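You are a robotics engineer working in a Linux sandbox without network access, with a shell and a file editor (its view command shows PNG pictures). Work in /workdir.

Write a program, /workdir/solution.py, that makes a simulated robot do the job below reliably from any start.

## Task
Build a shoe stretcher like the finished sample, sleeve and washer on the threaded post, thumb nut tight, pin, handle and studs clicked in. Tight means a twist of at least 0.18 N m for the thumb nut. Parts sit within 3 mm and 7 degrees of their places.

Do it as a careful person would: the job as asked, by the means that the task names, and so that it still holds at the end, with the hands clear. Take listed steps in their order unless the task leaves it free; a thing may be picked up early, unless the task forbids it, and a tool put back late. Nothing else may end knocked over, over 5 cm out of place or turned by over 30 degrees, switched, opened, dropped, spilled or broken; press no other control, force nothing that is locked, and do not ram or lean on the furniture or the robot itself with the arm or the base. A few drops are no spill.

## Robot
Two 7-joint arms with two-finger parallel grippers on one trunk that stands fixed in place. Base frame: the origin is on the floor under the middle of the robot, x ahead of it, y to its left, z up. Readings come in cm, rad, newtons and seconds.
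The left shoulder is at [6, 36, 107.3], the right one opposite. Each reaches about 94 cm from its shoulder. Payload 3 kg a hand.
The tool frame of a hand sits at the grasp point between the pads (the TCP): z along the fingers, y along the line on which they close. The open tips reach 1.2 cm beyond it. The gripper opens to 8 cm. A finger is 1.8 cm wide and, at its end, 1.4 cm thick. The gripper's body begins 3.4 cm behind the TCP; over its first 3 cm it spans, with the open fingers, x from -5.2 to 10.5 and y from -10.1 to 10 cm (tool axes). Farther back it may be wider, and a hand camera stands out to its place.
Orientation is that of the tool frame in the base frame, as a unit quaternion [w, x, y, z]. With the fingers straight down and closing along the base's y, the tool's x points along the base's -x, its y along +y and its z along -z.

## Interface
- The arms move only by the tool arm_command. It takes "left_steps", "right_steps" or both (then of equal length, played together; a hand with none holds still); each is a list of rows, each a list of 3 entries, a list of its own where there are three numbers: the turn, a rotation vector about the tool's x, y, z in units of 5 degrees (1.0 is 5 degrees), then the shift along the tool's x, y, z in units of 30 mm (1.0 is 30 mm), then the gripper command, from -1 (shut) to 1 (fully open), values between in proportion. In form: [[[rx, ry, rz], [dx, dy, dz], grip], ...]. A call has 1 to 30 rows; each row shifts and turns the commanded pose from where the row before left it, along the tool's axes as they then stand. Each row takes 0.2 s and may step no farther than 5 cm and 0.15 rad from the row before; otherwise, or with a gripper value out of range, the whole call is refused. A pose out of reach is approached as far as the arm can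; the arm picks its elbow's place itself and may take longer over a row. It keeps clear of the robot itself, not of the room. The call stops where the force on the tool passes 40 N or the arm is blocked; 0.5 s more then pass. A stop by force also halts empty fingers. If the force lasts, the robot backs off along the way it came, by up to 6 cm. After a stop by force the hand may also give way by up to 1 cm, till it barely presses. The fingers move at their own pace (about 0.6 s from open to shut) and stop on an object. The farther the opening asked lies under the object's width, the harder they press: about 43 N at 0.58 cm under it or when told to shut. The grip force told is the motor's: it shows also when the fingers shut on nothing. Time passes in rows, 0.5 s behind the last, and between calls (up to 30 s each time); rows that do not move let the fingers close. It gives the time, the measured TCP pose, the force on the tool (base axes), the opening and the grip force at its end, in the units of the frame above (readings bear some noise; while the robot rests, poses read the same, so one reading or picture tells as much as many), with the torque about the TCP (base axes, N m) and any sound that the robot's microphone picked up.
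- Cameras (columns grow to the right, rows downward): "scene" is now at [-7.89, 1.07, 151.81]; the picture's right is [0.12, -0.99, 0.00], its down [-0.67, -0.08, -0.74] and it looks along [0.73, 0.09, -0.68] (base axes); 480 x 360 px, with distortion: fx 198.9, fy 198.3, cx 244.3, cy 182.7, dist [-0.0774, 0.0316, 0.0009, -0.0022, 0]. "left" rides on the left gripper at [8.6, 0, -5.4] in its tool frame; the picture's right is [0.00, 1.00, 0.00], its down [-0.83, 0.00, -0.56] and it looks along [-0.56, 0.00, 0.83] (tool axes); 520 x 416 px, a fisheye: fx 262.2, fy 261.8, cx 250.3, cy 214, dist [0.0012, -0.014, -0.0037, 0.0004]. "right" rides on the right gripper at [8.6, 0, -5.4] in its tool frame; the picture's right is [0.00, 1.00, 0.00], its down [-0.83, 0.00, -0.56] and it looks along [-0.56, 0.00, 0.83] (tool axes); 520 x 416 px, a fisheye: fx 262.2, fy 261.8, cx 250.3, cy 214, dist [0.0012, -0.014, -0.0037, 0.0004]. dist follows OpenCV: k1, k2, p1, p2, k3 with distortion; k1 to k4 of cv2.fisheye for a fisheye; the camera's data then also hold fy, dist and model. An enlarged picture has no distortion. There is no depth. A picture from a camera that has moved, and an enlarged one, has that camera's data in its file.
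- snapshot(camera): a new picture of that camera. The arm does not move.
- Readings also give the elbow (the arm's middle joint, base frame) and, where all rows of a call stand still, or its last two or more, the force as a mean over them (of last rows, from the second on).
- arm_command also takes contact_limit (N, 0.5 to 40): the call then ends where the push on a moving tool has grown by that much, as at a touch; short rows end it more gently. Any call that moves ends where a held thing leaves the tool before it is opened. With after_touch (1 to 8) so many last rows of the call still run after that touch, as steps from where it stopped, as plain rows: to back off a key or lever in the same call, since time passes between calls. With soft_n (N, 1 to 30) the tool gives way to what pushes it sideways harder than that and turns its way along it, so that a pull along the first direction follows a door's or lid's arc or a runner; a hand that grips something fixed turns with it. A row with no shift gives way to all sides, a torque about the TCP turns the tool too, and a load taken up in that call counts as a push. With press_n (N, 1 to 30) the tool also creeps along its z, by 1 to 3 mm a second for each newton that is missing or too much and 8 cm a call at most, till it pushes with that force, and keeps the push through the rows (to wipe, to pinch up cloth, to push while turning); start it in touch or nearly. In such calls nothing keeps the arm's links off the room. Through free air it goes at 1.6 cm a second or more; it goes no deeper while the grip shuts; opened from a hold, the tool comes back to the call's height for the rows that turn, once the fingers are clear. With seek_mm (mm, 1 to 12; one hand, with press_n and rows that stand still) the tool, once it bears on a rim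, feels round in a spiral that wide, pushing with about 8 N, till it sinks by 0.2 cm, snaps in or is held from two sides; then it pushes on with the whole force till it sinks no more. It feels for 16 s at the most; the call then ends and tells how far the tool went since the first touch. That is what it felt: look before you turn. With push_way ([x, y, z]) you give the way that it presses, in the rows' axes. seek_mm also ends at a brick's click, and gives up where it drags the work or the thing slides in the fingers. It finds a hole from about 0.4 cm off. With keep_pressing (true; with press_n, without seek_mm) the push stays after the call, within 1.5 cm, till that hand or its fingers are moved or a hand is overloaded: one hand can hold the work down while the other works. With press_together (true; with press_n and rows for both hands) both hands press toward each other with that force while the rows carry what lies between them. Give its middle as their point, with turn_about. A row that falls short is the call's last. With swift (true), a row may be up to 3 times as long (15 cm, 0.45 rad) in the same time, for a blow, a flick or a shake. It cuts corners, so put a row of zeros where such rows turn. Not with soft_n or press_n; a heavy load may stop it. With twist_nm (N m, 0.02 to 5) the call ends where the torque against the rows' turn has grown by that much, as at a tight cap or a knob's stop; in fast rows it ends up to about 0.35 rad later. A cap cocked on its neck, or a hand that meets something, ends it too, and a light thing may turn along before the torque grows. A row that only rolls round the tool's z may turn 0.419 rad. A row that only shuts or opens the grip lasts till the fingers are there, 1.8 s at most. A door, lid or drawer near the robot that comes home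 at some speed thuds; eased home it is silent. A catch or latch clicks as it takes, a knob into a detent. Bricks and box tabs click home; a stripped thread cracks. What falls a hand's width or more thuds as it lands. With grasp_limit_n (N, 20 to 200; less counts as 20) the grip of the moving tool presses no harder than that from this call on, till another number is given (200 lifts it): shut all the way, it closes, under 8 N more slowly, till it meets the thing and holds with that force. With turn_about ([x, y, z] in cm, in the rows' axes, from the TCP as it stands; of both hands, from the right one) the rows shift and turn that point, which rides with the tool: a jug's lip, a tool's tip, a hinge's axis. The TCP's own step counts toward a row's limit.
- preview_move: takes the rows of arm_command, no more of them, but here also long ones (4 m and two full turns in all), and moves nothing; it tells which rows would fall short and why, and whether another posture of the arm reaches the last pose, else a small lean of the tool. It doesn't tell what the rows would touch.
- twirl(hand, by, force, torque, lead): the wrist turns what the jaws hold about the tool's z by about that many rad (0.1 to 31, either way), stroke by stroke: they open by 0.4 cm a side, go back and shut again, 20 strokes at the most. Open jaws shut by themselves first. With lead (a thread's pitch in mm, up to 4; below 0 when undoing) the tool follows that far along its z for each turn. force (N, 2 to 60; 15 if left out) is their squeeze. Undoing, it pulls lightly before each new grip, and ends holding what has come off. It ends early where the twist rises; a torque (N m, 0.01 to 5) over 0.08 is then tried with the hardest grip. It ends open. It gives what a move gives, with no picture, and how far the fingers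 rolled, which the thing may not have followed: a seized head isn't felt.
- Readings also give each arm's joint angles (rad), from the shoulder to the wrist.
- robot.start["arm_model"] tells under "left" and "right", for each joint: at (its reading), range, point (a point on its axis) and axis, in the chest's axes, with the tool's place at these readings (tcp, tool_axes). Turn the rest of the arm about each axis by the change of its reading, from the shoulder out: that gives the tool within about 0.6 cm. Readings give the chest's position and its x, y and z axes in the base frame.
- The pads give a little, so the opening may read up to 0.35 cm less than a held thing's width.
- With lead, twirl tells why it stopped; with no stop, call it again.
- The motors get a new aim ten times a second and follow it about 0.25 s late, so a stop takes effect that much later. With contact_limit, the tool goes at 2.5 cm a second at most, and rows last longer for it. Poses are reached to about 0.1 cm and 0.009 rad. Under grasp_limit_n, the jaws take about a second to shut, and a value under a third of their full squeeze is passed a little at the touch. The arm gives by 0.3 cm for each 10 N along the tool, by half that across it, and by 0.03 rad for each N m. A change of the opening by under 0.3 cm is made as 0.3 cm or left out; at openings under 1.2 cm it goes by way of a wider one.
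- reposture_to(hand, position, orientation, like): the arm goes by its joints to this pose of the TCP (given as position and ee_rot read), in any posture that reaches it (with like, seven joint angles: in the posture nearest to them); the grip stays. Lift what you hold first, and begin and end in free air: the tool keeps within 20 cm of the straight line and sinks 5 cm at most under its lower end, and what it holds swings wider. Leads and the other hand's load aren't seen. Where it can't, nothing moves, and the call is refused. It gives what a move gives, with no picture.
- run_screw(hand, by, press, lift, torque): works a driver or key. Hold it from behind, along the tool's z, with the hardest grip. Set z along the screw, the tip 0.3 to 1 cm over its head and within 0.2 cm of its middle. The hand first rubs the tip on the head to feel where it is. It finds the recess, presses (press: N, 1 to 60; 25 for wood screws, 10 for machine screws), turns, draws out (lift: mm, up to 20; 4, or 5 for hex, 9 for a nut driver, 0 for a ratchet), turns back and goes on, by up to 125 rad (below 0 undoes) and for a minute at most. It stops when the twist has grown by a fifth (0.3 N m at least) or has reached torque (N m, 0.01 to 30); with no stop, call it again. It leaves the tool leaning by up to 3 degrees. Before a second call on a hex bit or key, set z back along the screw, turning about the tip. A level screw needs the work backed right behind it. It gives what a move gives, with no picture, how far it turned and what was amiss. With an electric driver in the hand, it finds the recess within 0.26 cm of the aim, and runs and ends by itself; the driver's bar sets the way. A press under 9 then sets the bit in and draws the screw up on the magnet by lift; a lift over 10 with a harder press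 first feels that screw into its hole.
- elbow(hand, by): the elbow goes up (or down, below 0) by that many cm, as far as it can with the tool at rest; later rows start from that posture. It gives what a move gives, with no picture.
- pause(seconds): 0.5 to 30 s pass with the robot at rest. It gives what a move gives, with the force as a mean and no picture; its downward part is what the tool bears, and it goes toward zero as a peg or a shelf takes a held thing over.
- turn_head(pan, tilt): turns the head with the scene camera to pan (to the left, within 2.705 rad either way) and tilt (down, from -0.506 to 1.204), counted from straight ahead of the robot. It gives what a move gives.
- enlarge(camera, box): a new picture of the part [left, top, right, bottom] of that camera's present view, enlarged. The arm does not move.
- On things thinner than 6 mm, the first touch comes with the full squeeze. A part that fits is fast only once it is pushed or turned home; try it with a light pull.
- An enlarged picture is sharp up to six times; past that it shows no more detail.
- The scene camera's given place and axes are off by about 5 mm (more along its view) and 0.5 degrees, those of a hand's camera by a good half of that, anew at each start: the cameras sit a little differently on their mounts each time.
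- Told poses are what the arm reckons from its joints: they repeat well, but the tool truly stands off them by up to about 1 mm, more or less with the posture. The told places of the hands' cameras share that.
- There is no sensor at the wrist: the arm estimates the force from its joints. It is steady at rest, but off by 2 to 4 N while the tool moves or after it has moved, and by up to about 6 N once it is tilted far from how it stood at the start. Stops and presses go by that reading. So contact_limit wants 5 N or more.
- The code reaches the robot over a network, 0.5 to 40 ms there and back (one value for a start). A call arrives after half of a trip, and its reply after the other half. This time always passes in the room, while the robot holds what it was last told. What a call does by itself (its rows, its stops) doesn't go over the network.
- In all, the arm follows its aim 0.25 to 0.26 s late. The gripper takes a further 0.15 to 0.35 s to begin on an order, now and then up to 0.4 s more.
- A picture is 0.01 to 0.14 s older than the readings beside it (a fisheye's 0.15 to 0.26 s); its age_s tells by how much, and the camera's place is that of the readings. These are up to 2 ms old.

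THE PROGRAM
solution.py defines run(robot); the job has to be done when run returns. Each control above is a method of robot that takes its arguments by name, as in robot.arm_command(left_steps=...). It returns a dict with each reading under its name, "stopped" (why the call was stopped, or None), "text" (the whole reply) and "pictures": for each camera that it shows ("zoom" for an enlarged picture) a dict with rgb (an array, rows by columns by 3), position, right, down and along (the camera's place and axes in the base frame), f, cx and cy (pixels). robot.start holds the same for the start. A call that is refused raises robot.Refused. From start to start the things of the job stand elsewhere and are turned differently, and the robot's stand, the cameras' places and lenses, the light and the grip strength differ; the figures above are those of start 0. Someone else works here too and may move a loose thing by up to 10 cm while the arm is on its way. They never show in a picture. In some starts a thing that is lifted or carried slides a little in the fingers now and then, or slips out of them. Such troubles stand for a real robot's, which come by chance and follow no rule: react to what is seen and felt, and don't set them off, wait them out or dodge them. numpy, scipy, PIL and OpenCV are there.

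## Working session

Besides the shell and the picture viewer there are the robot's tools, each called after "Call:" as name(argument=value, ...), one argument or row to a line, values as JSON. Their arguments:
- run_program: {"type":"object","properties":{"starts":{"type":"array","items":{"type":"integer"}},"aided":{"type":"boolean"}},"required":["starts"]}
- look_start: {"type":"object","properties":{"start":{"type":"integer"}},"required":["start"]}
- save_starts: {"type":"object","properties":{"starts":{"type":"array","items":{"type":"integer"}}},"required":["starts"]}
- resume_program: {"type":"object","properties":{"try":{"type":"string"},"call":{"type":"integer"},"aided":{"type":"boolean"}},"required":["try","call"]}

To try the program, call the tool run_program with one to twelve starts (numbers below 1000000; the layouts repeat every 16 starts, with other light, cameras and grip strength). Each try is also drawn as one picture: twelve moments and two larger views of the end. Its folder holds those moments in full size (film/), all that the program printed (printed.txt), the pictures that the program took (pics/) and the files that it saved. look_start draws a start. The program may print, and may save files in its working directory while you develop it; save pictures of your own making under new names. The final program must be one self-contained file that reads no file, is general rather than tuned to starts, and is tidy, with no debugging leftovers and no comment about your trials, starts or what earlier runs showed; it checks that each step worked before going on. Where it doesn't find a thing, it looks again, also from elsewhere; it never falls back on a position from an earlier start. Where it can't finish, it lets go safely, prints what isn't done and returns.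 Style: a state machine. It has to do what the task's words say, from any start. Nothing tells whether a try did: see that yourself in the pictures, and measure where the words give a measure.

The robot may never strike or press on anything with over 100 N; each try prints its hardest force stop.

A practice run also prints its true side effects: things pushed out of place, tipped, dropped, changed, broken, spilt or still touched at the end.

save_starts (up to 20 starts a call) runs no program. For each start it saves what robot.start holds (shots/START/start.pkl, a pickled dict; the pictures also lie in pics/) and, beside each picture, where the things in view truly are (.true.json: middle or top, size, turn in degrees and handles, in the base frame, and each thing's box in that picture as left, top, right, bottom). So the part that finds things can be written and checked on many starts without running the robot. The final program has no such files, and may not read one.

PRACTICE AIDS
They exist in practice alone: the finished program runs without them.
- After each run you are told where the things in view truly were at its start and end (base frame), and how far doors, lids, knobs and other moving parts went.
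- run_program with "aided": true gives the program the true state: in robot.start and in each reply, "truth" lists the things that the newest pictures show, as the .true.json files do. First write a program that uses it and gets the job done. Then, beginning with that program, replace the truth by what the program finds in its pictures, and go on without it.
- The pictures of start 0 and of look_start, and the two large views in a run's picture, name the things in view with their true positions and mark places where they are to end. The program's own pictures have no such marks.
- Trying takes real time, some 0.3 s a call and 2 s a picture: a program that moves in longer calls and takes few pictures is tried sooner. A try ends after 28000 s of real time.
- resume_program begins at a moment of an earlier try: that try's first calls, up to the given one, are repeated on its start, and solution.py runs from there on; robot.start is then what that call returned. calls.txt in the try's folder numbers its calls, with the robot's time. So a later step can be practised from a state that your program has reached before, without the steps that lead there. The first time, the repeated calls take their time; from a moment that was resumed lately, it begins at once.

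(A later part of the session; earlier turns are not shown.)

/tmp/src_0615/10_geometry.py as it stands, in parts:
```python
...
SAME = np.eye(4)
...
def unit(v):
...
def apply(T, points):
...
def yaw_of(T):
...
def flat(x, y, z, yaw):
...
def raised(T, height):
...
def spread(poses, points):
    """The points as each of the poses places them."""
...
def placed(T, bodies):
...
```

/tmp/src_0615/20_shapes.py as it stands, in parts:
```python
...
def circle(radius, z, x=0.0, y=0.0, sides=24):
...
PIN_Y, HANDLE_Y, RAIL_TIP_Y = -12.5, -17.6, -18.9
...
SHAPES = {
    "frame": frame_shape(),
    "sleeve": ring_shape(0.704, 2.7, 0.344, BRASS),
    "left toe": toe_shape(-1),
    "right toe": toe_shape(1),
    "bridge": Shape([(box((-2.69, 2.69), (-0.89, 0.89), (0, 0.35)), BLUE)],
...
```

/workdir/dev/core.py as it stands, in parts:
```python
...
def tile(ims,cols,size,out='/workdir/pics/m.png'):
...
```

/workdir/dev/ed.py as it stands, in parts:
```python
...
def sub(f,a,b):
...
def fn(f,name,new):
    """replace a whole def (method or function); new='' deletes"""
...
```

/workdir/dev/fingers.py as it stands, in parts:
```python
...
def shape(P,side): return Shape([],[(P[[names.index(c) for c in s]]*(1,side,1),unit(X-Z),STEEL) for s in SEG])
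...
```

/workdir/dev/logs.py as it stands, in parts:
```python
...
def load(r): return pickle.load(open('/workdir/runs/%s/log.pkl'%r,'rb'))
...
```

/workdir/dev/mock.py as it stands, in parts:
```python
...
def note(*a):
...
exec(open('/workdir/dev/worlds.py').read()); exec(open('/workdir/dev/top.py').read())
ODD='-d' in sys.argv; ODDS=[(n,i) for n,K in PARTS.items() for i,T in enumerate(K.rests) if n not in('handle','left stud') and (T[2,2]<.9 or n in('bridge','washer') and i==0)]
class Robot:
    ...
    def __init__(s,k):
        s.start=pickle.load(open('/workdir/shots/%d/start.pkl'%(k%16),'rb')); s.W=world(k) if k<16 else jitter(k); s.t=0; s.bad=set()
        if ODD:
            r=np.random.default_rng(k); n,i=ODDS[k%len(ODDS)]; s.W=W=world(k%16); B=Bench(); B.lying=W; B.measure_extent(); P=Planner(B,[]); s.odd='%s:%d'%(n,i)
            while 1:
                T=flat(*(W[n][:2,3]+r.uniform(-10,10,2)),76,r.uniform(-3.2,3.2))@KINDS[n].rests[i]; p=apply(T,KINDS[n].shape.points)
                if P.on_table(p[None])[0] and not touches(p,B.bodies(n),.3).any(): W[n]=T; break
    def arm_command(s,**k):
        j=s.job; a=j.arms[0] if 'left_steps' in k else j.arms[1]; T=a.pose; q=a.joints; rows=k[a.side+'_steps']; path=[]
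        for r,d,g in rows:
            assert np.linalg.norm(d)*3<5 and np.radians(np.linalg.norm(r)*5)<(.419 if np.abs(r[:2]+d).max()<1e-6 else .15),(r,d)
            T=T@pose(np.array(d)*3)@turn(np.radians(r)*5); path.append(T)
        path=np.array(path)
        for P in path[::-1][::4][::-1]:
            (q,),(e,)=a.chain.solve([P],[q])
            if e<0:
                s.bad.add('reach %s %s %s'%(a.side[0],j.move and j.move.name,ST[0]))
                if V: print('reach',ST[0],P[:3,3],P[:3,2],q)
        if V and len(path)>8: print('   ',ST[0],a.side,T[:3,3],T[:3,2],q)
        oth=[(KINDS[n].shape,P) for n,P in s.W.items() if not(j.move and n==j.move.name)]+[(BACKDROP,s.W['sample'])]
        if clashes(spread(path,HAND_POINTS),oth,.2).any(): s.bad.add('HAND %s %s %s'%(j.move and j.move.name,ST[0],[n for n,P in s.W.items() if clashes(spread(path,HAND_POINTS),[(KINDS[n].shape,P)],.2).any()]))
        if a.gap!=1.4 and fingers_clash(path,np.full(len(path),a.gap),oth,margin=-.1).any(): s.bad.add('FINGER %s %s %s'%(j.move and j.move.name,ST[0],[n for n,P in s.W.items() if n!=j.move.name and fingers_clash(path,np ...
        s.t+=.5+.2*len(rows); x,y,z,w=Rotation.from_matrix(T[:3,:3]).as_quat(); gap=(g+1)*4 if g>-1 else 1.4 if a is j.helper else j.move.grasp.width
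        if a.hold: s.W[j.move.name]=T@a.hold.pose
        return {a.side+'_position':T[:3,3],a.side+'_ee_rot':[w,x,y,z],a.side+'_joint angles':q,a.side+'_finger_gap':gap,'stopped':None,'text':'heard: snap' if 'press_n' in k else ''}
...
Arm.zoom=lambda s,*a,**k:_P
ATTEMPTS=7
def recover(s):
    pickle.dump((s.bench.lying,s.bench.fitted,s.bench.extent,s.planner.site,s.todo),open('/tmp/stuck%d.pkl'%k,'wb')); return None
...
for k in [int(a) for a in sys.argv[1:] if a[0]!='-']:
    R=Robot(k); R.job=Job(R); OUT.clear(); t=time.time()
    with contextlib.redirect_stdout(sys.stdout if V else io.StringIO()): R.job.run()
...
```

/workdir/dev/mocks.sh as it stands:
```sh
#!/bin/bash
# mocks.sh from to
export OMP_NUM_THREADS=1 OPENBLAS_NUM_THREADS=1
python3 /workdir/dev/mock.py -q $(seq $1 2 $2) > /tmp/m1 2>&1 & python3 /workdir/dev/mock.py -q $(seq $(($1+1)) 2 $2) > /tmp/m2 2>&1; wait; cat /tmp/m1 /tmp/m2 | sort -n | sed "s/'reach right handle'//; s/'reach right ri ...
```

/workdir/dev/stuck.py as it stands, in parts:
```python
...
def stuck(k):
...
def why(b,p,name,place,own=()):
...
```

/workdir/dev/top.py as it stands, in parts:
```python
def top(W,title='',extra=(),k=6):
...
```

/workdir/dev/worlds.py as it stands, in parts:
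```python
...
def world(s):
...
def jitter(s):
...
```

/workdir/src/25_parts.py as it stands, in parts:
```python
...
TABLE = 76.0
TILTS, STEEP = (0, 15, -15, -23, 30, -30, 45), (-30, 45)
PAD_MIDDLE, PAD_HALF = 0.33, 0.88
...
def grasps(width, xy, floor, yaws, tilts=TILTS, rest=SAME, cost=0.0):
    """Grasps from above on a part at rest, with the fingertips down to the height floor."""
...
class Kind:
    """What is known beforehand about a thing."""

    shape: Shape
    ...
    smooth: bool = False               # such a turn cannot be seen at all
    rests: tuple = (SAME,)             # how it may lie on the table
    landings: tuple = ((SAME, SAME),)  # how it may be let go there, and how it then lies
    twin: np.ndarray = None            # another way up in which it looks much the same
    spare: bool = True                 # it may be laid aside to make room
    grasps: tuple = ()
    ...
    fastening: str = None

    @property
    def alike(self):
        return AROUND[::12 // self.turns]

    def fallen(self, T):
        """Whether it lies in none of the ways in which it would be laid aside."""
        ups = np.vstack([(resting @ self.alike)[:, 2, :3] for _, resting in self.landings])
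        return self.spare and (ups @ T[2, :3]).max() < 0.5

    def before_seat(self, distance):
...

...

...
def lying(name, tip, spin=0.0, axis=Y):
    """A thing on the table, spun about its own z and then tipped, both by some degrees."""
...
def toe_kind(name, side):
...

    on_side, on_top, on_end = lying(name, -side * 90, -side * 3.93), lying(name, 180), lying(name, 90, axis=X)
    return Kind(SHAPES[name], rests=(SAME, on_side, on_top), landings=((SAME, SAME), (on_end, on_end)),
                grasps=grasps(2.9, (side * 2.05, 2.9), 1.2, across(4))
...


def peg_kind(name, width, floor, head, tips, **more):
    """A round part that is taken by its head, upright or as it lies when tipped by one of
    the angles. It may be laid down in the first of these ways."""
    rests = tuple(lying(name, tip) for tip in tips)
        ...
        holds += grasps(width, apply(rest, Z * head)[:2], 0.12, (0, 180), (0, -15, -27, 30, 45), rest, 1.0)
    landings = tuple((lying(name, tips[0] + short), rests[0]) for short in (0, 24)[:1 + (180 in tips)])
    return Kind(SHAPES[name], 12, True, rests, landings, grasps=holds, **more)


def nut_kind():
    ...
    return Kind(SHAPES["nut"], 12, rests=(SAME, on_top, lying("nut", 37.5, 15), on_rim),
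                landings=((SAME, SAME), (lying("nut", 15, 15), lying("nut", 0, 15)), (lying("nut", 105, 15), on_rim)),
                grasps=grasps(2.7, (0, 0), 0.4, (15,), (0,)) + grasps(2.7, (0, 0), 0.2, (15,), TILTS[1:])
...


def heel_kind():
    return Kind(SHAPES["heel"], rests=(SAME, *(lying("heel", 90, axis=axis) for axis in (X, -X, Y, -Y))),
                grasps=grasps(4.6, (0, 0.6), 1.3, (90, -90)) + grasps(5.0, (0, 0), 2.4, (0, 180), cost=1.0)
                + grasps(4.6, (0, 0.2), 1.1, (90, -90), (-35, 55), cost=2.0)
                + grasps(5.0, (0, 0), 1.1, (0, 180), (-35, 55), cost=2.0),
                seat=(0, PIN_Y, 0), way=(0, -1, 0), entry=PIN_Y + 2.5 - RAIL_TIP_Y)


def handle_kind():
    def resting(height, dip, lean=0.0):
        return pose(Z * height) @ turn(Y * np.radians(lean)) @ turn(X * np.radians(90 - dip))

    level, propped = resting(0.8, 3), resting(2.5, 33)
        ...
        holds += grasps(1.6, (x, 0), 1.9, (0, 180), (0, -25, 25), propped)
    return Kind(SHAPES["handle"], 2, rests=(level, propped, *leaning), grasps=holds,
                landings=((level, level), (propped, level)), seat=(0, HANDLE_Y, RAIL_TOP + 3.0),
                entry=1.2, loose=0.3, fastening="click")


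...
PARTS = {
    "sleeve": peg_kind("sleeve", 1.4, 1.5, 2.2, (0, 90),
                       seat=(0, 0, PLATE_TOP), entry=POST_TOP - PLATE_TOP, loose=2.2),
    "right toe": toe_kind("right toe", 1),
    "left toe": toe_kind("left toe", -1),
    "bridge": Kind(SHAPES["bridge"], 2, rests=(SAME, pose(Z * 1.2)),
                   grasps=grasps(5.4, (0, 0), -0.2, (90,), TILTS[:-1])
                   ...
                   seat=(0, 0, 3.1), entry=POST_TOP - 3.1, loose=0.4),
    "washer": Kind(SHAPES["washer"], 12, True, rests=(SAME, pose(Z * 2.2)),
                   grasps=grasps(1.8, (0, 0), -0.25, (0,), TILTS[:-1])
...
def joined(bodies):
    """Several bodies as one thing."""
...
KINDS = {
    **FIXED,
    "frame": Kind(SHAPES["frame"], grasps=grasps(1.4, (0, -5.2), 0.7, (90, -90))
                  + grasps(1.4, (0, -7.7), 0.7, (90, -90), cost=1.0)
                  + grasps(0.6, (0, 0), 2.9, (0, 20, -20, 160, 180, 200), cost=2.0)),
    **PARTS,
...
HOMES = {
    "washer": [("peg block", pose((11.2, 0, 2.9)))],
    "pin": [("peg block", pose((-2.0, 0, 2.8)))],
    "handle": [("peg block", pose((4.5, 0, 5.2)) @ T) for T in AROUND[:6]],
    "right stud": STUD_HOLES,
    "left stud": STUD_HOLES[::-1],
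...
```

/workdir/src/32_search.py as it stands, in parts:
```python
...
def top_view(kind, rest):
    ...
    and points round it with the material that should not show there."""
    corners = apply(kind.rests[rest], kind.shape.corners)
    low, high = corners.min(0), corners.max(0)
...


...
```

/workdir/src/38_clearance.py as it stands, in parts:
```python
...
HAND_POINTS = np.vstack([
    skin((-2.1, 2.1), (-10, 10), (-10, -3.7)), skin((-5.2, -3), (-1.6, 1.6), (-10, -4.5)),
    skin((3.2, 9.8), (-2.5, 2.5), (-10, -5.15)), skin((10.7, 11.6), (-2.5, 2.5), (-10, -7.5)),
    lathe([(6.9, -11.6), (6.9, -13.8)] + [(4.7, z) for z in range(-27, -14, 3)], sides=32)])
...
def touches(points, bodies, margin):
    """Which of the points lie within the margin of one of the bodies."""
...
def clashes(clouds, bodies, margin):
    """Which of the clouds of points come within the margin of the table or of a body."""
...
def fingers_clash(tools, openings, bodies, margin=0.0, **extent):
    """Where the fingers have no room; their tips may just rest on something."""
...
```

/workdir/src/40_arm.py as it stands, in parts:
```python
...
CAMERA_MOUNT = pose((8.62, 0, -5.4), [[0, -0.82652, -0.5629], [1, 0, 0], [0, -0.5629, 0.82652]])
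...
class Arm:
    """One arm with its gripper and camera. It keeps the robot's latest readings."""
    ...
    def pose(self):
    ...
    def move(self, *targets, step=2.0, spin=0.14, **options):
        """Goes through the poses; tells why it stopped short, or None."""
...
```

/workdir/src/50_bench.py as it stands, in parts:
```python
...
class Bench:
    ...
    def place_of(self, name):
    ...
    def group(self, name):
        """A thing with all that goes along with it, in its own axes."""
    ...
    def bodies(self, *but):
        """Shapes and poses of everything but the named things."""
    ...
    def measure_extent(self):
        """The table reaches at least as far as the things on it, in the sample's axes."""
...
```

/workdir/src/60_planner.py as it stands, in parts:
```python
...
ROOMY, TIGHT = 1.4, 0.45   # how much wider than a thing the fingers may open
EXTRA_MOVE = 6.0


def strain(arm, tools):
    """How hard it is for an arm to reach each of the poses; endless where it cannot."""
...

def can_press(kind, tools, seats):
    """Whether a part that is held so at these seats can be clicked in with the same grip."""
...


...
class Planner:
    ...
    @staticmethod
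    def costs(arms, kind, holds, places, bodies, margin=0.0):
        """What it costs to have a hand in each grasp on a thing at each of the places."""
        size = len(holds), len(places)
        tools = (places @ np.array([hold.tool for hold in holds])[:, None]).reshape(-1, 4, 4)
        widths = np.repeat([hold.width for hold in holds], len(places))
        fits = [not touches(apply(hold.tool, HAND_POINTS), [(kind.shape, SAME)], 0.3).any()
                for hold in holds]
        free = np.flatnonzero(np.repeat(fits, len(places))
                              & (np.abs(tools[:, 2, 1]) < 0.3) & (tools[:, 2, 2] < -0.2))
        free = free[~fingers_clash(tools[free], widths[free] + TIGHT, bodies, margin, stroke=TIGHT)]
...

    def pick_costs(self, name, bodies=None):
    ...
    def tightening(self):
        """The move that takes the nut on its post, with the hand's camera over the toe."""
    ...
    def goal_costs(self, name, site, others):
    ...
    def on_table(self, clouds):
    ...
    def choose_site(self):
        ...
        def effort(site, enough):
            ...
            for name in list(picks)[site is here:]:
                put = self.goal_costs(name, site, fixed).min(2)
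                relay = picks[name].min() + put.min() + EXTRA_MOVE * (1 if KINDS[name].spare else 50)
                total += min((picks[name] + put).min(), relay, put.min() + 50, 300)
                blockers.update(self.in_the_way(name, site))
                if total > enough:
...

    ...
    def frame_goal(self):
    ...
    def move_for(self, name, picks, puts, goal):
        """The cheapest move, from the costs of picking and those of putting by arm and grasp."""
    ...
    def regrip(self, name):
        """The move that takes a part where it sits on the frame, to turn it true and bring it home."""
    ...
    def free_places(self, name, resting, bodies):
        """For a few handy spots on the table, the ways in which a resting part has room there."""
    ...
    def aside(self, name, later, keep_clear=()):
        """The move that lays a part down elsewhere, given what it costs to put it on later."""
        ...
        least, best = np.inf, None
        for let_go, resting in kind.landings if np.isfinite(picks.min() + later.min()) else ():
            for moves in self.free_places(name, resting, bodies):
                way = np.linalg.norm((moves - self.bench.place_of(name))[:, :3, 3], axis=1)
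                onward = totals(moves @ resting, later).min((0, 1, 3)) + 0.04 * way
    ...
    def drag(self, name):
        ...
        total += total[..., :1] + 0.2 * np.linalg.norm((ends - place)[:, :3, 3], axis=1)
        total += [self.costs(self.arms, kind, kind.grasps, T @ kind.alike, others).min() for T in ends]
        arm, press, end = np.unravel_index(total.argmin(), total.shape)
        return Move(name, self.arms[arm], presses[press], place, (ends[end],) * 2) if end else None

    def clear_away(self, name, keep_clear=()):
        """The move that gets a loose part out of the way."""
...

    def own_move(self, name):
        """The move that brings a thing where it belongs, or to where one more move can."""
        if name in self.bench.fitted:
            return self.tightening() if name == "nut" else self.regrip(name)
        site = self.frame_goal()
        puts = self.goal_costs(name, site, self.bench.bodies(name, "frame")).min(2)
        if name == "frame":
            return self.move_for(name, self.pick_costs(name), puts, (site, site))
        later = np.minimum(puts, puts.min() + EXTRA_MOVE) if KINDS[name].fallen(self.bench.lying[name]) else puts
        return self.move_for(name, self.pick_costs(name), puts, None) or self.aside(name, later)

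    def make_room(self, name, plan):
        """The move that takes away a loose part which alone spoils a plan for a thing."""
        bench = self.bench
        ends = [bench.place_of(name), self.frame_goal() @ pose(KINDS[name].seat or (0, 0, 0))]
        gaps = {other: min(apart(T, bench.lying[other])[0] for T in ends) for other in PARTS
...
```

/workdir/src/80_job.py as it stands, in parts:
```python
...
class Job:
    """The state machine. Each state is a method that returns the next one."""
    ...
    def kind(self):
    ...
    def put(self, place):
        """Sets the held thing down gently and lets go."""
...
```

```bash
cd /workdir && cp -r src dev/backup/src_0900 && python3 - <<'EOF'
exec(open('dev/ed.py').read())
sub(PT,'''    rests: tuple = (SAME,)             # how it may lie on the table
    landings: tuple = ((SAME, SAME),)  # how it may be let go there, and how it then lies
''','''    rests: tuple = (SAME,)             # how it may lie on the table
    perches: tuple = ()                # how it may lie on other things
    drops: tuple = ()                  # how it may be let go askew, and how it then lies
''')
fn(PT,'fallen','''
    @property
    def landings(self):
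        return [(rest, rest) for rest in self.rests] + list(self.drops)

    @property
    def lies(self):
        return self.rests + self.perches
''')
sub(PT,'rests=(SAME, on_side, on_top), landings=((SAME, SAME), (on_end, on_end)),','rests=(SAME, on_side, on_top), drops=((on_end, on_end),),')
sub(PT,'TILTS, STEEP = (0, 15, -15, -23, 30, -30, 45), (-30, 45)','TILTS, STEEP = (0, 15, -15, -23, 30, -30, 45), (0, -30, 45)')
sub(PT,'''    landings = tuple((lying(name, tips[0] + short), rests[0]) for short in (0, 24)[:1 + (180 in tips)])
    return Kind(SHAPES[name], 12, True, rests, landings, grasps=holds, **more)''','''    drops = [(lying(name, 106), rests[0])] * (180 in tips)
    return Kind(SHAPES[name], 12, True, rests, drops=drops, grasps=holds, **more)''')
sub(PT,''' or as it lies when tipped by one of
    the angles. It may be laid down in the first of these ways."""''',''' or tipped by one of the angles."""''')
sub(PT,'landings=((SAME, SAME), (lying("nut", 15, 15), lying("nut", 0, 15)), (lying("nut", 105, 15), on_rim)),','drops=((lying("nut", 15, 15), lying("nut", 0, 15)), (lying("nut", 105, 15), on_rim)),')
fn(PT,'heel_kind','''
def heel_kind():
    holds = grasps(4.6, (0, 0.6), 1.3, (90, -90)) + grasps(5.0, (0, 0), 2.4, (0, 180), cost=1.0)
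    rests = [SAME]
    for width, y, yaws, axis in ((4.6, 0.2, (90, -90), X), (5.0, 0, (0, 180), Y)):
        holds += grasps(width, (0, y), 1.1, yaws, (-35, 55), cost=2.0)
        for tip in (90, -90):
            rests.append(lying("heel", tip, axis=axis))
            holds += grasps(width, 2 * rests[-1][:2, 2], 1.5, yaws, (0,), rests[-1])
    return Kind(SHAPES["heel"], rests=tuple(rests), grasps=holds,
                seat=(0, PIN_Y, 0), way=(0, -1, 0), entry=PIN_Y + 2.5 - RAIL_TIP_Y)
''')
sub(PT,'''rests=(level, propped, *leaning), grasps=holds,
                landings=((level, level), (propped, level)), seat''','''rests=(level,), perches=(propped, *leaning), grasps=holds,
                drops=((propped, level),), seat''')
sub(PT,'rests=(SAME, pose(Z * 1.2)),','perches=(pose(Z * 1.2),),')
sub(PT,'rests=(SAME, pose(Z * 2.2)),','perches=(pose(Z * 2.2),),')
s=open(S).read().replace('kind.rests','kind.lies'); open(S,'w').write(s)

fn(PL,'costs','''
    def costs(arms, kind, holds, places, bodies, margin=0.0):
        """What it costs each arm to have its hand in each grasp on a thing at each of the places."""
        tools, costs = hand_costs(kind, holds, places, bodies, margin)
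        result, free = np.array([costs] * len(arms)), np.isfinite(costs)
        if free.any():
            result[:, free] += [strain(arm, tools[free]) for arm in arms]
        return result
''')
sub(PL,'def can_press(','''def hand_costs(kind, holds, places, bodies, margin=0.0):
    """The tool's pose for each grasp on a thing at each of the places, and how awkward
    it is among the bodies; endless where there is no room."""
    tools = places @ np.array([hold.tool for hold in holds])[:, None]
    widths = np.outer([hold.width for hold in holds], np.ones(len(places)))
    free = (np.abs(tools[..., 2, 1]) < 0.3) & (tools[..., 2, 2] < -0.2)
    free &= [[not touches(apply(hold.tool, HAND_POINTS), [(kind.shape, SAME)], 0.3).any()] for hold in holds]
    free[free] = ~fingers_clash(tools[free], widths[free] + TIGHT, bodies, margin, stroke=TIGHT)
    free[free] = ~clashes(spread(tools[free], HAND_POINTS), bodies, 0.7 + 3 * margin)
    camera_height = tools[..., 2, :3] @ unit(CAMERA_MOUNT[:3, 3])
    costs = np.arccos(np.clip(-tools[..., 2, 2], -1, 1)) + 4 * np.maximum(0.5 - camera_height, 0)
    costs[free] += fingers_clash(tools[free], widths[free] + ROOMY, bodies, room=0.2, stroke=ROOMY)
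    return tools, np.where(free, costs, np.inf)


@functools.lru_cache(maxsize=None)
def landing_grasps(kind):
    """For each landing on a bare table, the grasps that can leave a part so and those that can take it."""
    return [[np.isfinite(hand_costs(kind, kind.grasps, raised(T, TABLE) @ kind.alike, [])[1]).any(1)
             for T in landing] for landing in kind.landings]


def relayed(kind, puts):
    """The costs of putting a part on, by arm and grasp, if it may be laid down once more on its way."""
    return np.min([puts] + [np.where(leaves, puts[:, takes].min(initial=np.inf) + EXTRA_MOVE, puts)
                            for leaves, takes in landing_grasps(kind)], 0)


def can_press(''')
sub(PL,'''        for let_go, resting in kind.landings if np.isfinite(picks.min() + later.min()) else ():
            for moves in self.free_places(name, resting, bodies):
''','''        for (let_go, resting), (leaves, takes) in zip(kind.landings, landing_grasps(kind)):
            if picks[:, leaves].min(initial=np.inf) + later[:, takes].min(initial=np.inf) >= least:
                continue
            for moves in self.free_places(name, resting, bodies):
''')
sub(PL,'''        total += [self.costs(self.arms, kind, kind.grasps, T @ kind.alike, others).min() for T in ends]
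''','''        later = self.later_costs(name)[..., None]
        total += [(self.costs(self.arms, kind, kind.grasps, T @ kind.alike, others) + later).min() for T in ends]
''')
fn(PL,'clear_away','''
    def later_costs(self, name):
        """What it will cost in the end to put a part on, by arm and grasp."""
        later = self.goal_costs(name, self.frame_goal(), self.bench.bodies("frame", *PARTS)).min(2)
        for _ in range(RELAYS):
            later = relayed(KINDS[name], later)
        return np.minimum(later, (RELAYS + 2) * EXTRA_MOVE)

    def clear_away(self, name, keep_clear=()):
        """The move that gets a loose part out of the way."""
        return self.aside(name, self.later_costs(name), keep_clear)
''')
fn(PL,'own_move','''
    def own_move(self, name):
        """The move that brings a thing where it belongs, or to where fewer moves can."""
        if name in self.bench.fitted:
            return self.tightening() if name == "nut" else self.regrip(name)
        site, picks = self.frame_goal(), self.pick_costs(name)
        puts = self.goal_costs(name, site, self.bench.bodies(name, "frame")).min(2)
        if name == "frame" or np.isfinite(picks.min(2) + puts).any():
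            return self.move_for(name, picks, puts, (site, site) if name == "frame" else None)
        for _ in range(RELAYS):
            later, puts = puts, relayed(KINDS[name], puts)
            if np.isfinite(picks.min(2) + puts).any():
                return self.aside(name, later)
        return None
''')
sub(PL,'EXTRA_MOVE = 6.0\n','EXTRA_MOVE = 6.0\nRELAYS = 3                 # how often a part may have to be laid down to right it\n')

# mock: drop at the part's own step
m=open('dev/mock.py').read()
a=m.index('        if ODD:\n'); b=m.index('    def arm_command')
m=m[:a]+'''    def spoil(s,k):
        r=np.random.default_rng(k); n,i=ODDS[k%len(ODDS)]; s.W=W=world(k%16); j=s.job; b,p=j.bench,j.planner; s.odd='%s:%d'%(n,i)
        b.lying=dict(W); b.measure_extent(); st=pickle.load(open('/tmp/st%d_%s.pkl'%(k%16,n),'rb')); b.lying,b.fitted,p.site,j.todo=st; W.update(b.lying); W.update({m:b.place_of(m) for m in b.fitted}); goal=apply(b.lying['frame'],PARTS[n].seat)[:2]
        while 1:
            T=flat(*(W[n][:2,3]+r.random()*(goal-W[n][:2,3])+r.normal(0,3,2)),76,r.uniform(-3.2,3.2) if KINDS[n].turns>2 else yaw_of(W[n])*r.random()+r.normal(0,.4))@KINDS[n].rests[i]; q=apply(T,KINDS[n].shape.points)
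            if p.on_table(q[None])[0] and not touches(q,b.bodies(n),.1).any(): W[n]=b.lying[n]=T; break
        j.todo=j.todo[:1]; j.begin=j.survey
'''+m[b:]
m=m.replace("R.job=Job(R); OUT","R.job=Job(R); ODD and R.spoil(k); OUT").replace("if k<16 else jitter(k)","if k<16 else None if ODD else jitter(k)")
m=m.replace("ATTEMPTS=7\n",'''ATTEMPTS=9
_drag=Job.drag
def drag(s): r=_drag(s); s.arm.robot.W[s.move.name]=s.move.goal[0]; return r
Job.drag=drag
_fetch=Job.fetch
def fetch(s):
    if k<16 and not ODD and s.move.goal is None and s.move.name in s.bench.lying: pickle.dump((s.bench.lying,s.bench.fitted,s.planner.site,s.todo),open('/tmp/st%d_%s.pkl'%(k,s.move.name),'wb'))
    return _fetch(s)
Job.fetch=fetch
''').replace("if n not in('handle','left stud') and (T[2,2]<.9 or n in('bridge','washer') and i==0)]","if (n,i)!=('left stud',2)]")
open('dev/mock.py','w').write(m)
s=open('dev/mocks.sh').read().replace('-q $(','-q $3 $('); open('dev/mocks.sh','w').write(s)
EOF
python3 build.py dev; python3 -c "
exec(open('dev/core.py').read())
print(sum(len(k.rests) for k in PARTS.values())-1)
for n,k in PARTS.items(): print(n,[(a.sum(),b.sum()) for a,b in np.array(landing_grasps(k)).astype(object)])"; time sh dev/mocks.sh 0 15
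```

```text
2353 lines
unused ['swing', 'anchors']
27
sleeve [(7, 7), (10, 10)]
right toe [(20, 20), (6, 6), (5, 5), (7, 7)]
left toe [(20, 20), (6, 6), (5, 5), (7, 7)]
bridge [(2, 2)]
washer [(1, 1)]
nut [(7, 7), (3, 3), (9, 9), (6, 6), (8, 7), (6, 6)]
heel [(36, 36), (5, 5), (4, 4), (4, 4), (4, 4)]
pin [(10, 10), (10, 10), (6, 10)]
handle [(30, 30), (17, 30)]
right stud [(15, 15), (19, 19), (10, 10), (14, 15)]
left stud [(15, 15), (19, 19), (10, 10), (14, 15)]
0  ok 350s cpu 14  23.2 heel:R10>66,-10 handl:R16>70,-16
1  ok 308s cpu 11  14.9 handl:R13>63,-32
2  ok 301s cpu 16  58.6 heel:R0>58,-25
3  ok 341s cpu 19  323.5 frame:R1>72,3 handl:R15>62,17
4  ok 347s cpu 20  320.1 frame:R0>64,2 handl:L9>62,18
5  ok 309s cpu 11  23.2 handl:L13>47,-16
6  ok 401s cpu 20  1220.2 Ltoe:L4>65,-16 frame:L67>72,24 handl:R7>78,-7
7  ok 335s cpu 12  15.0 handl:R13>67,13
8  ok 341s cpu 13  15.4 handl:R34>80,-26
9  ok 362s cpu 11  25.2 handl:R43>69,-24
10  ok 321s cpu 12  10.6 heel:R8>55,-31
11  ok 335s cpu 19  317.2 nut:R0>62,-14 frame:L7>57,14 handl:R31>56,-15
12  ok 311s cpu 11  16.8 handl:R19>58,-33
13  ok 318s cpu 13  23.8 handl:R22>74,-20
14  ok 309s cpu 12  21.9 handl:R16>64,-16
15  ok 320s cpu 23  315.8 frame:L42>60,7 handl:R7>58,-25
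real	2m0.034s
user	3m56.605s
sys	0m0.398s
```

```bash
cd /workdir && time sh dev/mocks.sh 108 323 -d > /tmp/odd1; grep -c ' ok ' /tmp/odd1; grep -v ' ok [0-9]*s cpu [0-9]*  ' /tmp/odd1 | cut -c1-210
```

```text
204
109 sleeve:1 TODO ['sleeve'] 2s cpu 31  73.8 !!there is no way to put the sleeve on
144 washer:0 TODO ['washer'] 4s cpu 15  68.2 !!there is no way to put the washer on
148 nut:3 TODO ['nut'] 4s cpu 13  60.1 !!there is no way to put the nut on
181 pin:0 TODO ['pin'] 2s cpu 7  58.0 !!there is no way to put the pin on
197 bridge:0 TODO ['bridge'] 2s cpu 17  66.1 !!there is no way to put the bridge on
201 nut:2 TODO ['nut'] 42s cpu 3  nut:R-1>81,-12 !!there is no free way for the hand
202 nut:3 TODO ['nut'] 3s cpu 14  53.5 !!there is no way to put the nut on
242 left stud:1 TODO ['left stud'] 2s cpu 9  50.3 !!there is no way to put the left stud on
249 left toe:1 TODO ['left toe'] 4s cpu 21  70.7 !!there is no way to put the left toe on
262 pin:0 ok 58s cpu 3 {"FINGER pin drag ['frame']"} pin:L-1>79,4
278 bridge:0 TODO ['bridge'] 4s cpu 12  63.1 !!there is no way to put the bridge on
286 heel:2 ok 38s cpu 1 {"HAND heel slide ['heel', 'handle']"} 
293 right stud:1 ok 80s cpu 4 {"FINGER right stud drag ['peg block']"} Rstud:R-1>40,24 Rstud:L21>42,29
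296 left stud:1 TODO ['left stud'] 4s cpu 3  50.5 !!there is no way to put the left stud on
301 right toe:2 ok 89s cpu 3 {'reach l right toe fetch'} Rtoe:R30>67,16 Rtoe:L27>72,27
322 left stud:0 TODO ['left stud'] 2s cpu 8  50.3 !!there is no way to put the left stud on
real	7m3.105s
user	13m37.736s
sys	0m5.240s
```

```bash
cd /workdir && cat > dev/topstuck.py <<'EOF'
import sys; A=sys.argv[1:]; __name__='x'
exec(open('/workdir/dev/stuck.py').read())
ims=[]
for k in map(int,A):
    b,p,todo=stuck(k); W=dict(b.lying); W.update({m:b.place_of(m) for m in b.fitted}); n=todo[0]
    ims.append(top(W,'%d %s'%(k,n),[apply(W[n],KINDS[n].shape.middle)+circle(3,0,sides=60)]))
    print(k,n,W[n][:3,3],W['sample'][:2,3],{k:v for k,v in why(b,p,n,W[n],[(KINDS[m].shape,W[m]) for m in b.fitted]).items() if k not in('dir','table')})
tile(ims,3,528)
EOF
python3 dev/topstuck.py 109 144 148 181 197 201 202 242 249 278 296 322 | cut -c1-330
```

```text
109 sleeve [80.2 14.5 76.7] [86.  19.6] {'H:sample,H:frame': [7, 8, 12, 15], 'H:sample,H:frame,H:right toe': [9], 'H:sample,H:backdrop': [10, 11, 14], 'H:sample,H:frame,H:backdrop': [13], 'H:sample': [16]}
144 washer [70.4 -1.5 76. ] [86.  29.5] {'F:rest block': [6]}
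148 nut [61.6 -2.5 77.4] [81.  14.5] {'F:peg block,F:frame': [7, 10], 'F:peg block,F:frame,F:pin,H:peg block,H:pin': [8], 'F:peg block,F:frame,H:peg block,H:frame,H:own': [9], 'F:peg block,F:frame,H:frame,H:own': [11], 'F:peg block,F:frame,F:pin,H:peg block,H:frame,H:pin': [12]}
181 pin [42.2  9.5 76.8] [61.  29.5] {'F:frame': [7, 12], 'F:frame,H:own': [8, 15], 'F:frame,H:peg block,H:frame,H:own': [9], 'F:frame,H:frame,H:right stud,H:left stud,H:own': [10, 14], 'F:frame,H:peg block,H:frame,H:right stud,H:left stud,H:own': [11], 'F:frame,H:frame,H:own': [13], 'F:peg block,F:frame,F:own,H:peg block,H:own'
197 bridge [44.   3.4 76. ] [61.  29.5] {'F:frame': [6, 7]}
201 nut [ 81.4 -12.5  76.4] [91.  19.6] {'ok r': [9, 11]}
202 nut [ 66.9 -34.3  77.4] [71.   9.5] {'F:backdrop,H:backdrop': [7, 8, 10, 12], 'H:heel,H:backdrop': [9, 11]}
242 left stud [63.5  0.8 77.1] [81.  19.5] {'F:frame': [15, 17, 22], 'F:frame,H:own': [18, 23], 'F:peg block,F:frame,H:peg block,H:own': [19], 'F:frame,H:frame,H:own': [20, 24], 'F:frame,H:peg block,H:frame,H:own': [21], 'F:peg block,F:frame,H:own': [25], 'F:peg block,F:frame,H:peg block,H:frame,H:own': [26], 'F:peg block,H:peg 
249 left toe [85.6  1.5 75.2] [91.  19.6] {'F:sample,H:sample,H:frame': [20, 23], 'F:sample,F:own,H:sample': [21], 'F:sample,H:sample,H:backdrop': [22, 24], 'F:sample,F:own,H:sample,H:own': [25], 'self': [31]}
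278 bridge [72.3 12.3 76. ] [91.  19.5] {'F:frame': [6, 7]}
296 left stud [67.9  3.9 77.1] [91.  14.5] {'F:peg block': [15, 17, 18, 20, 22, 23, 24, 31], 'F:peg block,H:own': [19, 25], 'F:peg block,H:peg block': [21], 'F:peg block,H:peg block,H:frame,H:own': [26, 33], 'F:peg block,H:frame,H:own': [30, 34]}
322 left stud [61.5  9.3 76.9] [81.  19.5] {'F:peg block,F:own,H:frame,H:own': [7, 12, 13, 21], 'F:peg block,F:own,H:own': [8, 9, 15, 20, 22, 23, 24], 'F:peg block,F:frame,F:own,H:frame,H:own': [10], 'F:peg block,F:frame,F:own,H:peg block,H:frame,H:own': [11, 14], 'F:peg block,F:own,H:peg block,H:own': [16]}
```

View /workdir/pics/m.png

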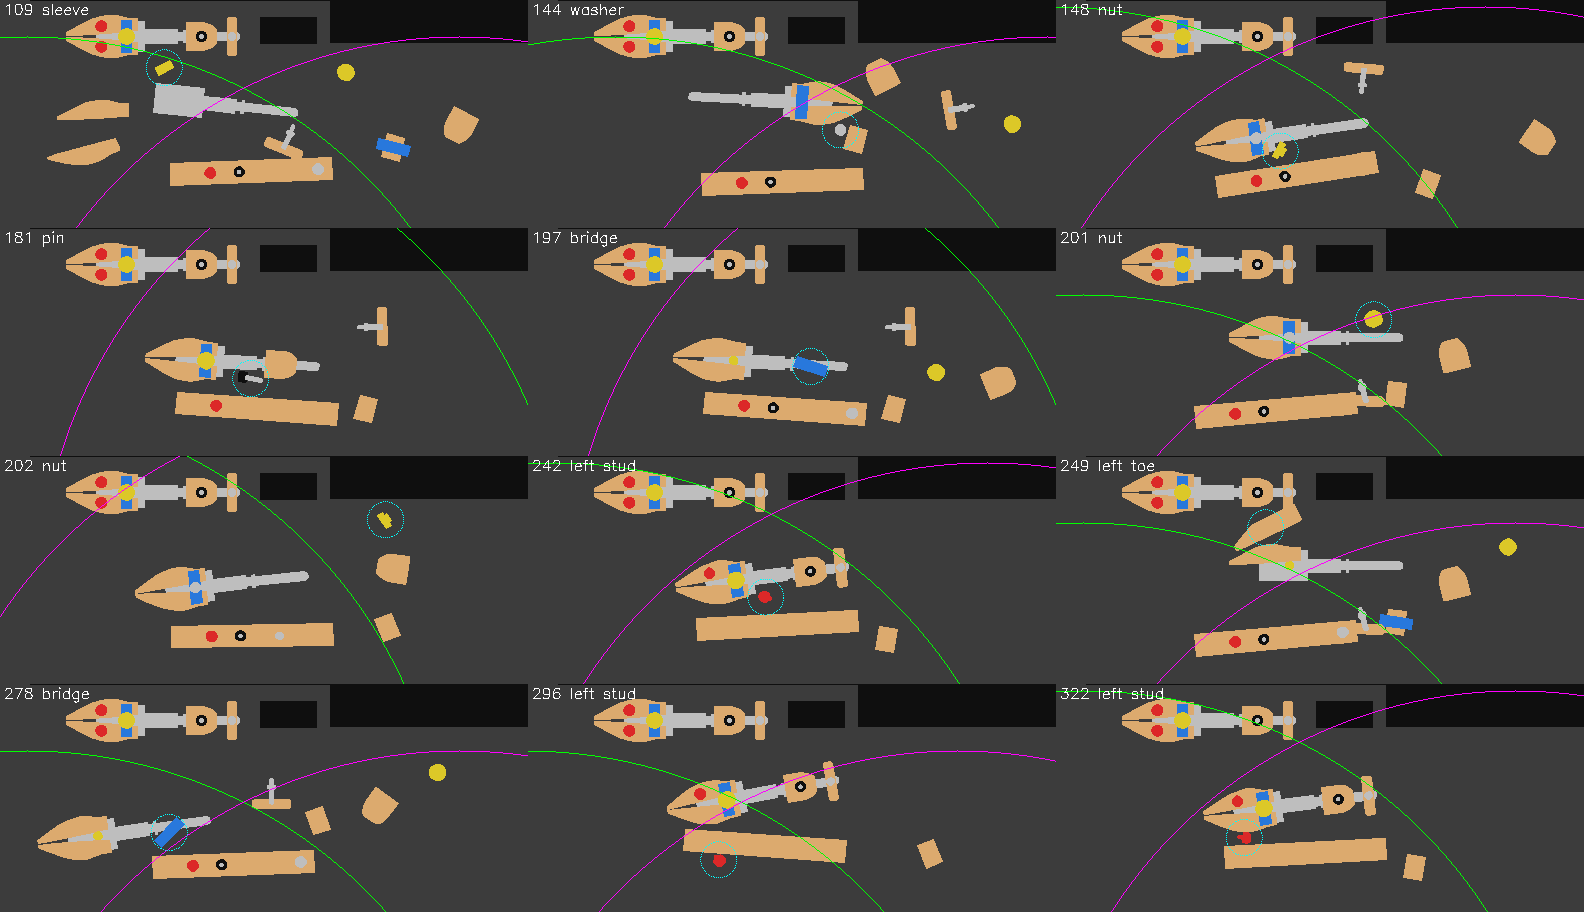

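```bash
cd /workdir && python3 - <<'EOF'
exec(open('dev/ed.py').read())
sub(PL,'''                put = self.goal_costs(name, site, fixed).min(2)
                relay = picks[name].min() + put.min() + EXTRA_MOVE * (1 if KINDS[name].spare else 50)
                total += min((picks[name] + put).min(), relay, put.min() + 50, 300)
''','''                pick, put = picks[name], self.goal_costs(name, site, fixed).min(2)
                if np.isinf(pick).all() and name != "frame":
                    moved = bench.bodies(name, "frame") + placed(site, bench.group("frame"))
                    pick = self.pick_costs(name, moved).min(2)
                relay = pick.min() + put.min() + EXTRA_MOVE * (1 if KINDS[name].spare else 4)
                total += min((pick + put).min(), relay, put.min() + 60, 300)
''')
EOF
cat > dev/o_drop.py <<'EOF'

_RNG=[None]; _LEFT=dict(_DROPS)
for _n in _SKIP: del PARTS[_n]
_sb=stocked_block
def stocked_block(*names): return _sb2(*names)
@functools.lru_cache(maxsize=None)
def _sb2(*names): return joined([(SHAPES["peg block"], SAME)] + [(KINDS[name].shape, HOMES[name][0][1]) for name in names])
_rows=Arm.rows; _present=Job.present; _ARMED=[0]
def present(s):
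    if _RNG[0] is None: _RNG[0]=np.random.default_rng(int(s.arm.robot.start['pictures']['left']['rgb'].sum()))
    _ARMED[0]=_LEFT.get(s.move.name,0)>0; _LEFT[s.move.name]=_LEFT.get(s.move.name,0)-1
    if _ARMED[0]: s.attempts=0
    return _present(s)
Job.present=present
def rows(s,targets,step,spin):
    r=_rows(s,targets,step,spin)
    if _ARMED[0] and s.hold and step==4.5:
        _ARMED[0]=0; r=r[:20]; i=int(_RNG[0].integers(0,max(len(r)-3,1))); r+=[[[0,0,0],[0,0,0],-1.] for _ in range(10)]
        for x in r[i:i+4]: x[2]=min((s.gap+.8)/4-1,1)
        note('DROP at row',i,'of',len(r)-10)
    return r
Arm.rows=rows
EOF
cat > dev/o_B.py <<'EOF'

_SKIP=('sleeve','bridge','washer','nut'); _DROPS={'heel':1,'pin':1,'handle':1,'right stud':1,'left stud':1}
EOF
cat > dev/o_A.py <<'EOF'

_SKIP=('heel','pin','handle','right stud','left stud'); _DROPS={'sleeve':1,'right toe':1,'left toe':1,'bridge':1,'washer':1,'nut':1}
EOF
OMP_NUM_THREADS=1 python3 dev/mock.py -q -d 109 144 148 181 197 > /tmp/a1 & OMP_NUM_THREADS=1 python3 dev/mock.py -q -d 242 249 278 322 >/tmp/a2; wait; cat /tmp/a1 /tmp/a2
python3 build.py dev dev/o_B.py dev/o_drop.py && python3 dev/replay.py 025_start25
```

```text
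109 sleeve:1 TODO ['sleeve'] 2s cpu 30  site here 83.8 !!there is no way to put the sleeve on
144 washer:0 ok 51s cpu 6 {"FINGER washer present ['right toe']", "FINGER washer fetch ['right toe']"} site here 78.2 frame:L1>69,10
148 nut:3 TODO ['nut'] 4s cpu 11  site here 70.1 !!there is no way to put the nut on
181 pin:0 TODO ['pin'] 2s cpu 6  site here 68.0 !!there is no way to put the pin on
197 bridge:0 ok 47s cpu 10  site here 76.1 frame:R1>53,23
242 left stud:1 ok 80s cpu 6 {"FINGER left stud set_down ['left toe']", "HAND left stud present ['right toe', 'bridge', 'nut', 'right stud']", "FINGER left stud fetch ['left toe', 'bridge', 'nut']", "FINGER left stud set_down ['left toe', 'bridge', 'nut']", "HAND left stud fetch ['right toe', 'bridge', 'nut', 'right stud']", "HAND left stud present ['right stud']", "FINGER left stud present ['left toe', 'bridge']", "FINGER left stud present ['left toe', 'bridge', 'nut']", "FINGER left stud fetch ['left toe', 'bridge']", "FINGER left stud fetch ['left toe']", 'reach r left stud choose', "HAND frame set_down ['handle']", "FINGER frame set_down ['handle']", "FINGER left stud set_down ['left toe', 'bridge']"} site here 60.3 frame:R0>70,-7 Lstud:L22>64,5
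249 left toe:1 TODO ['left toe'] 4s cpu 21  site here 80.7 !!there is no way to put the left toe on
278 bridge:0 ok 49s cpu 6  site here 73.1 frame:L7>78,16
322 left stud:0 TODO ['left stud'] 2s cpu 8  site here 60.3 !!there is no way to put the left stud on
2380 lines
UNKNOWN ATTR {'integers'}
unused ['swing', 'anchors']
025_start25 sample .92, sample .99, peg block .98, frame .92, right toe .00, left toe .99, heel .96, bridge .97, rest block .00, right stud .00, left stud .00, handle .82, nut .99, sleeve .97, pin .89, washer .93, ('plan', 'frame', 'right')
```

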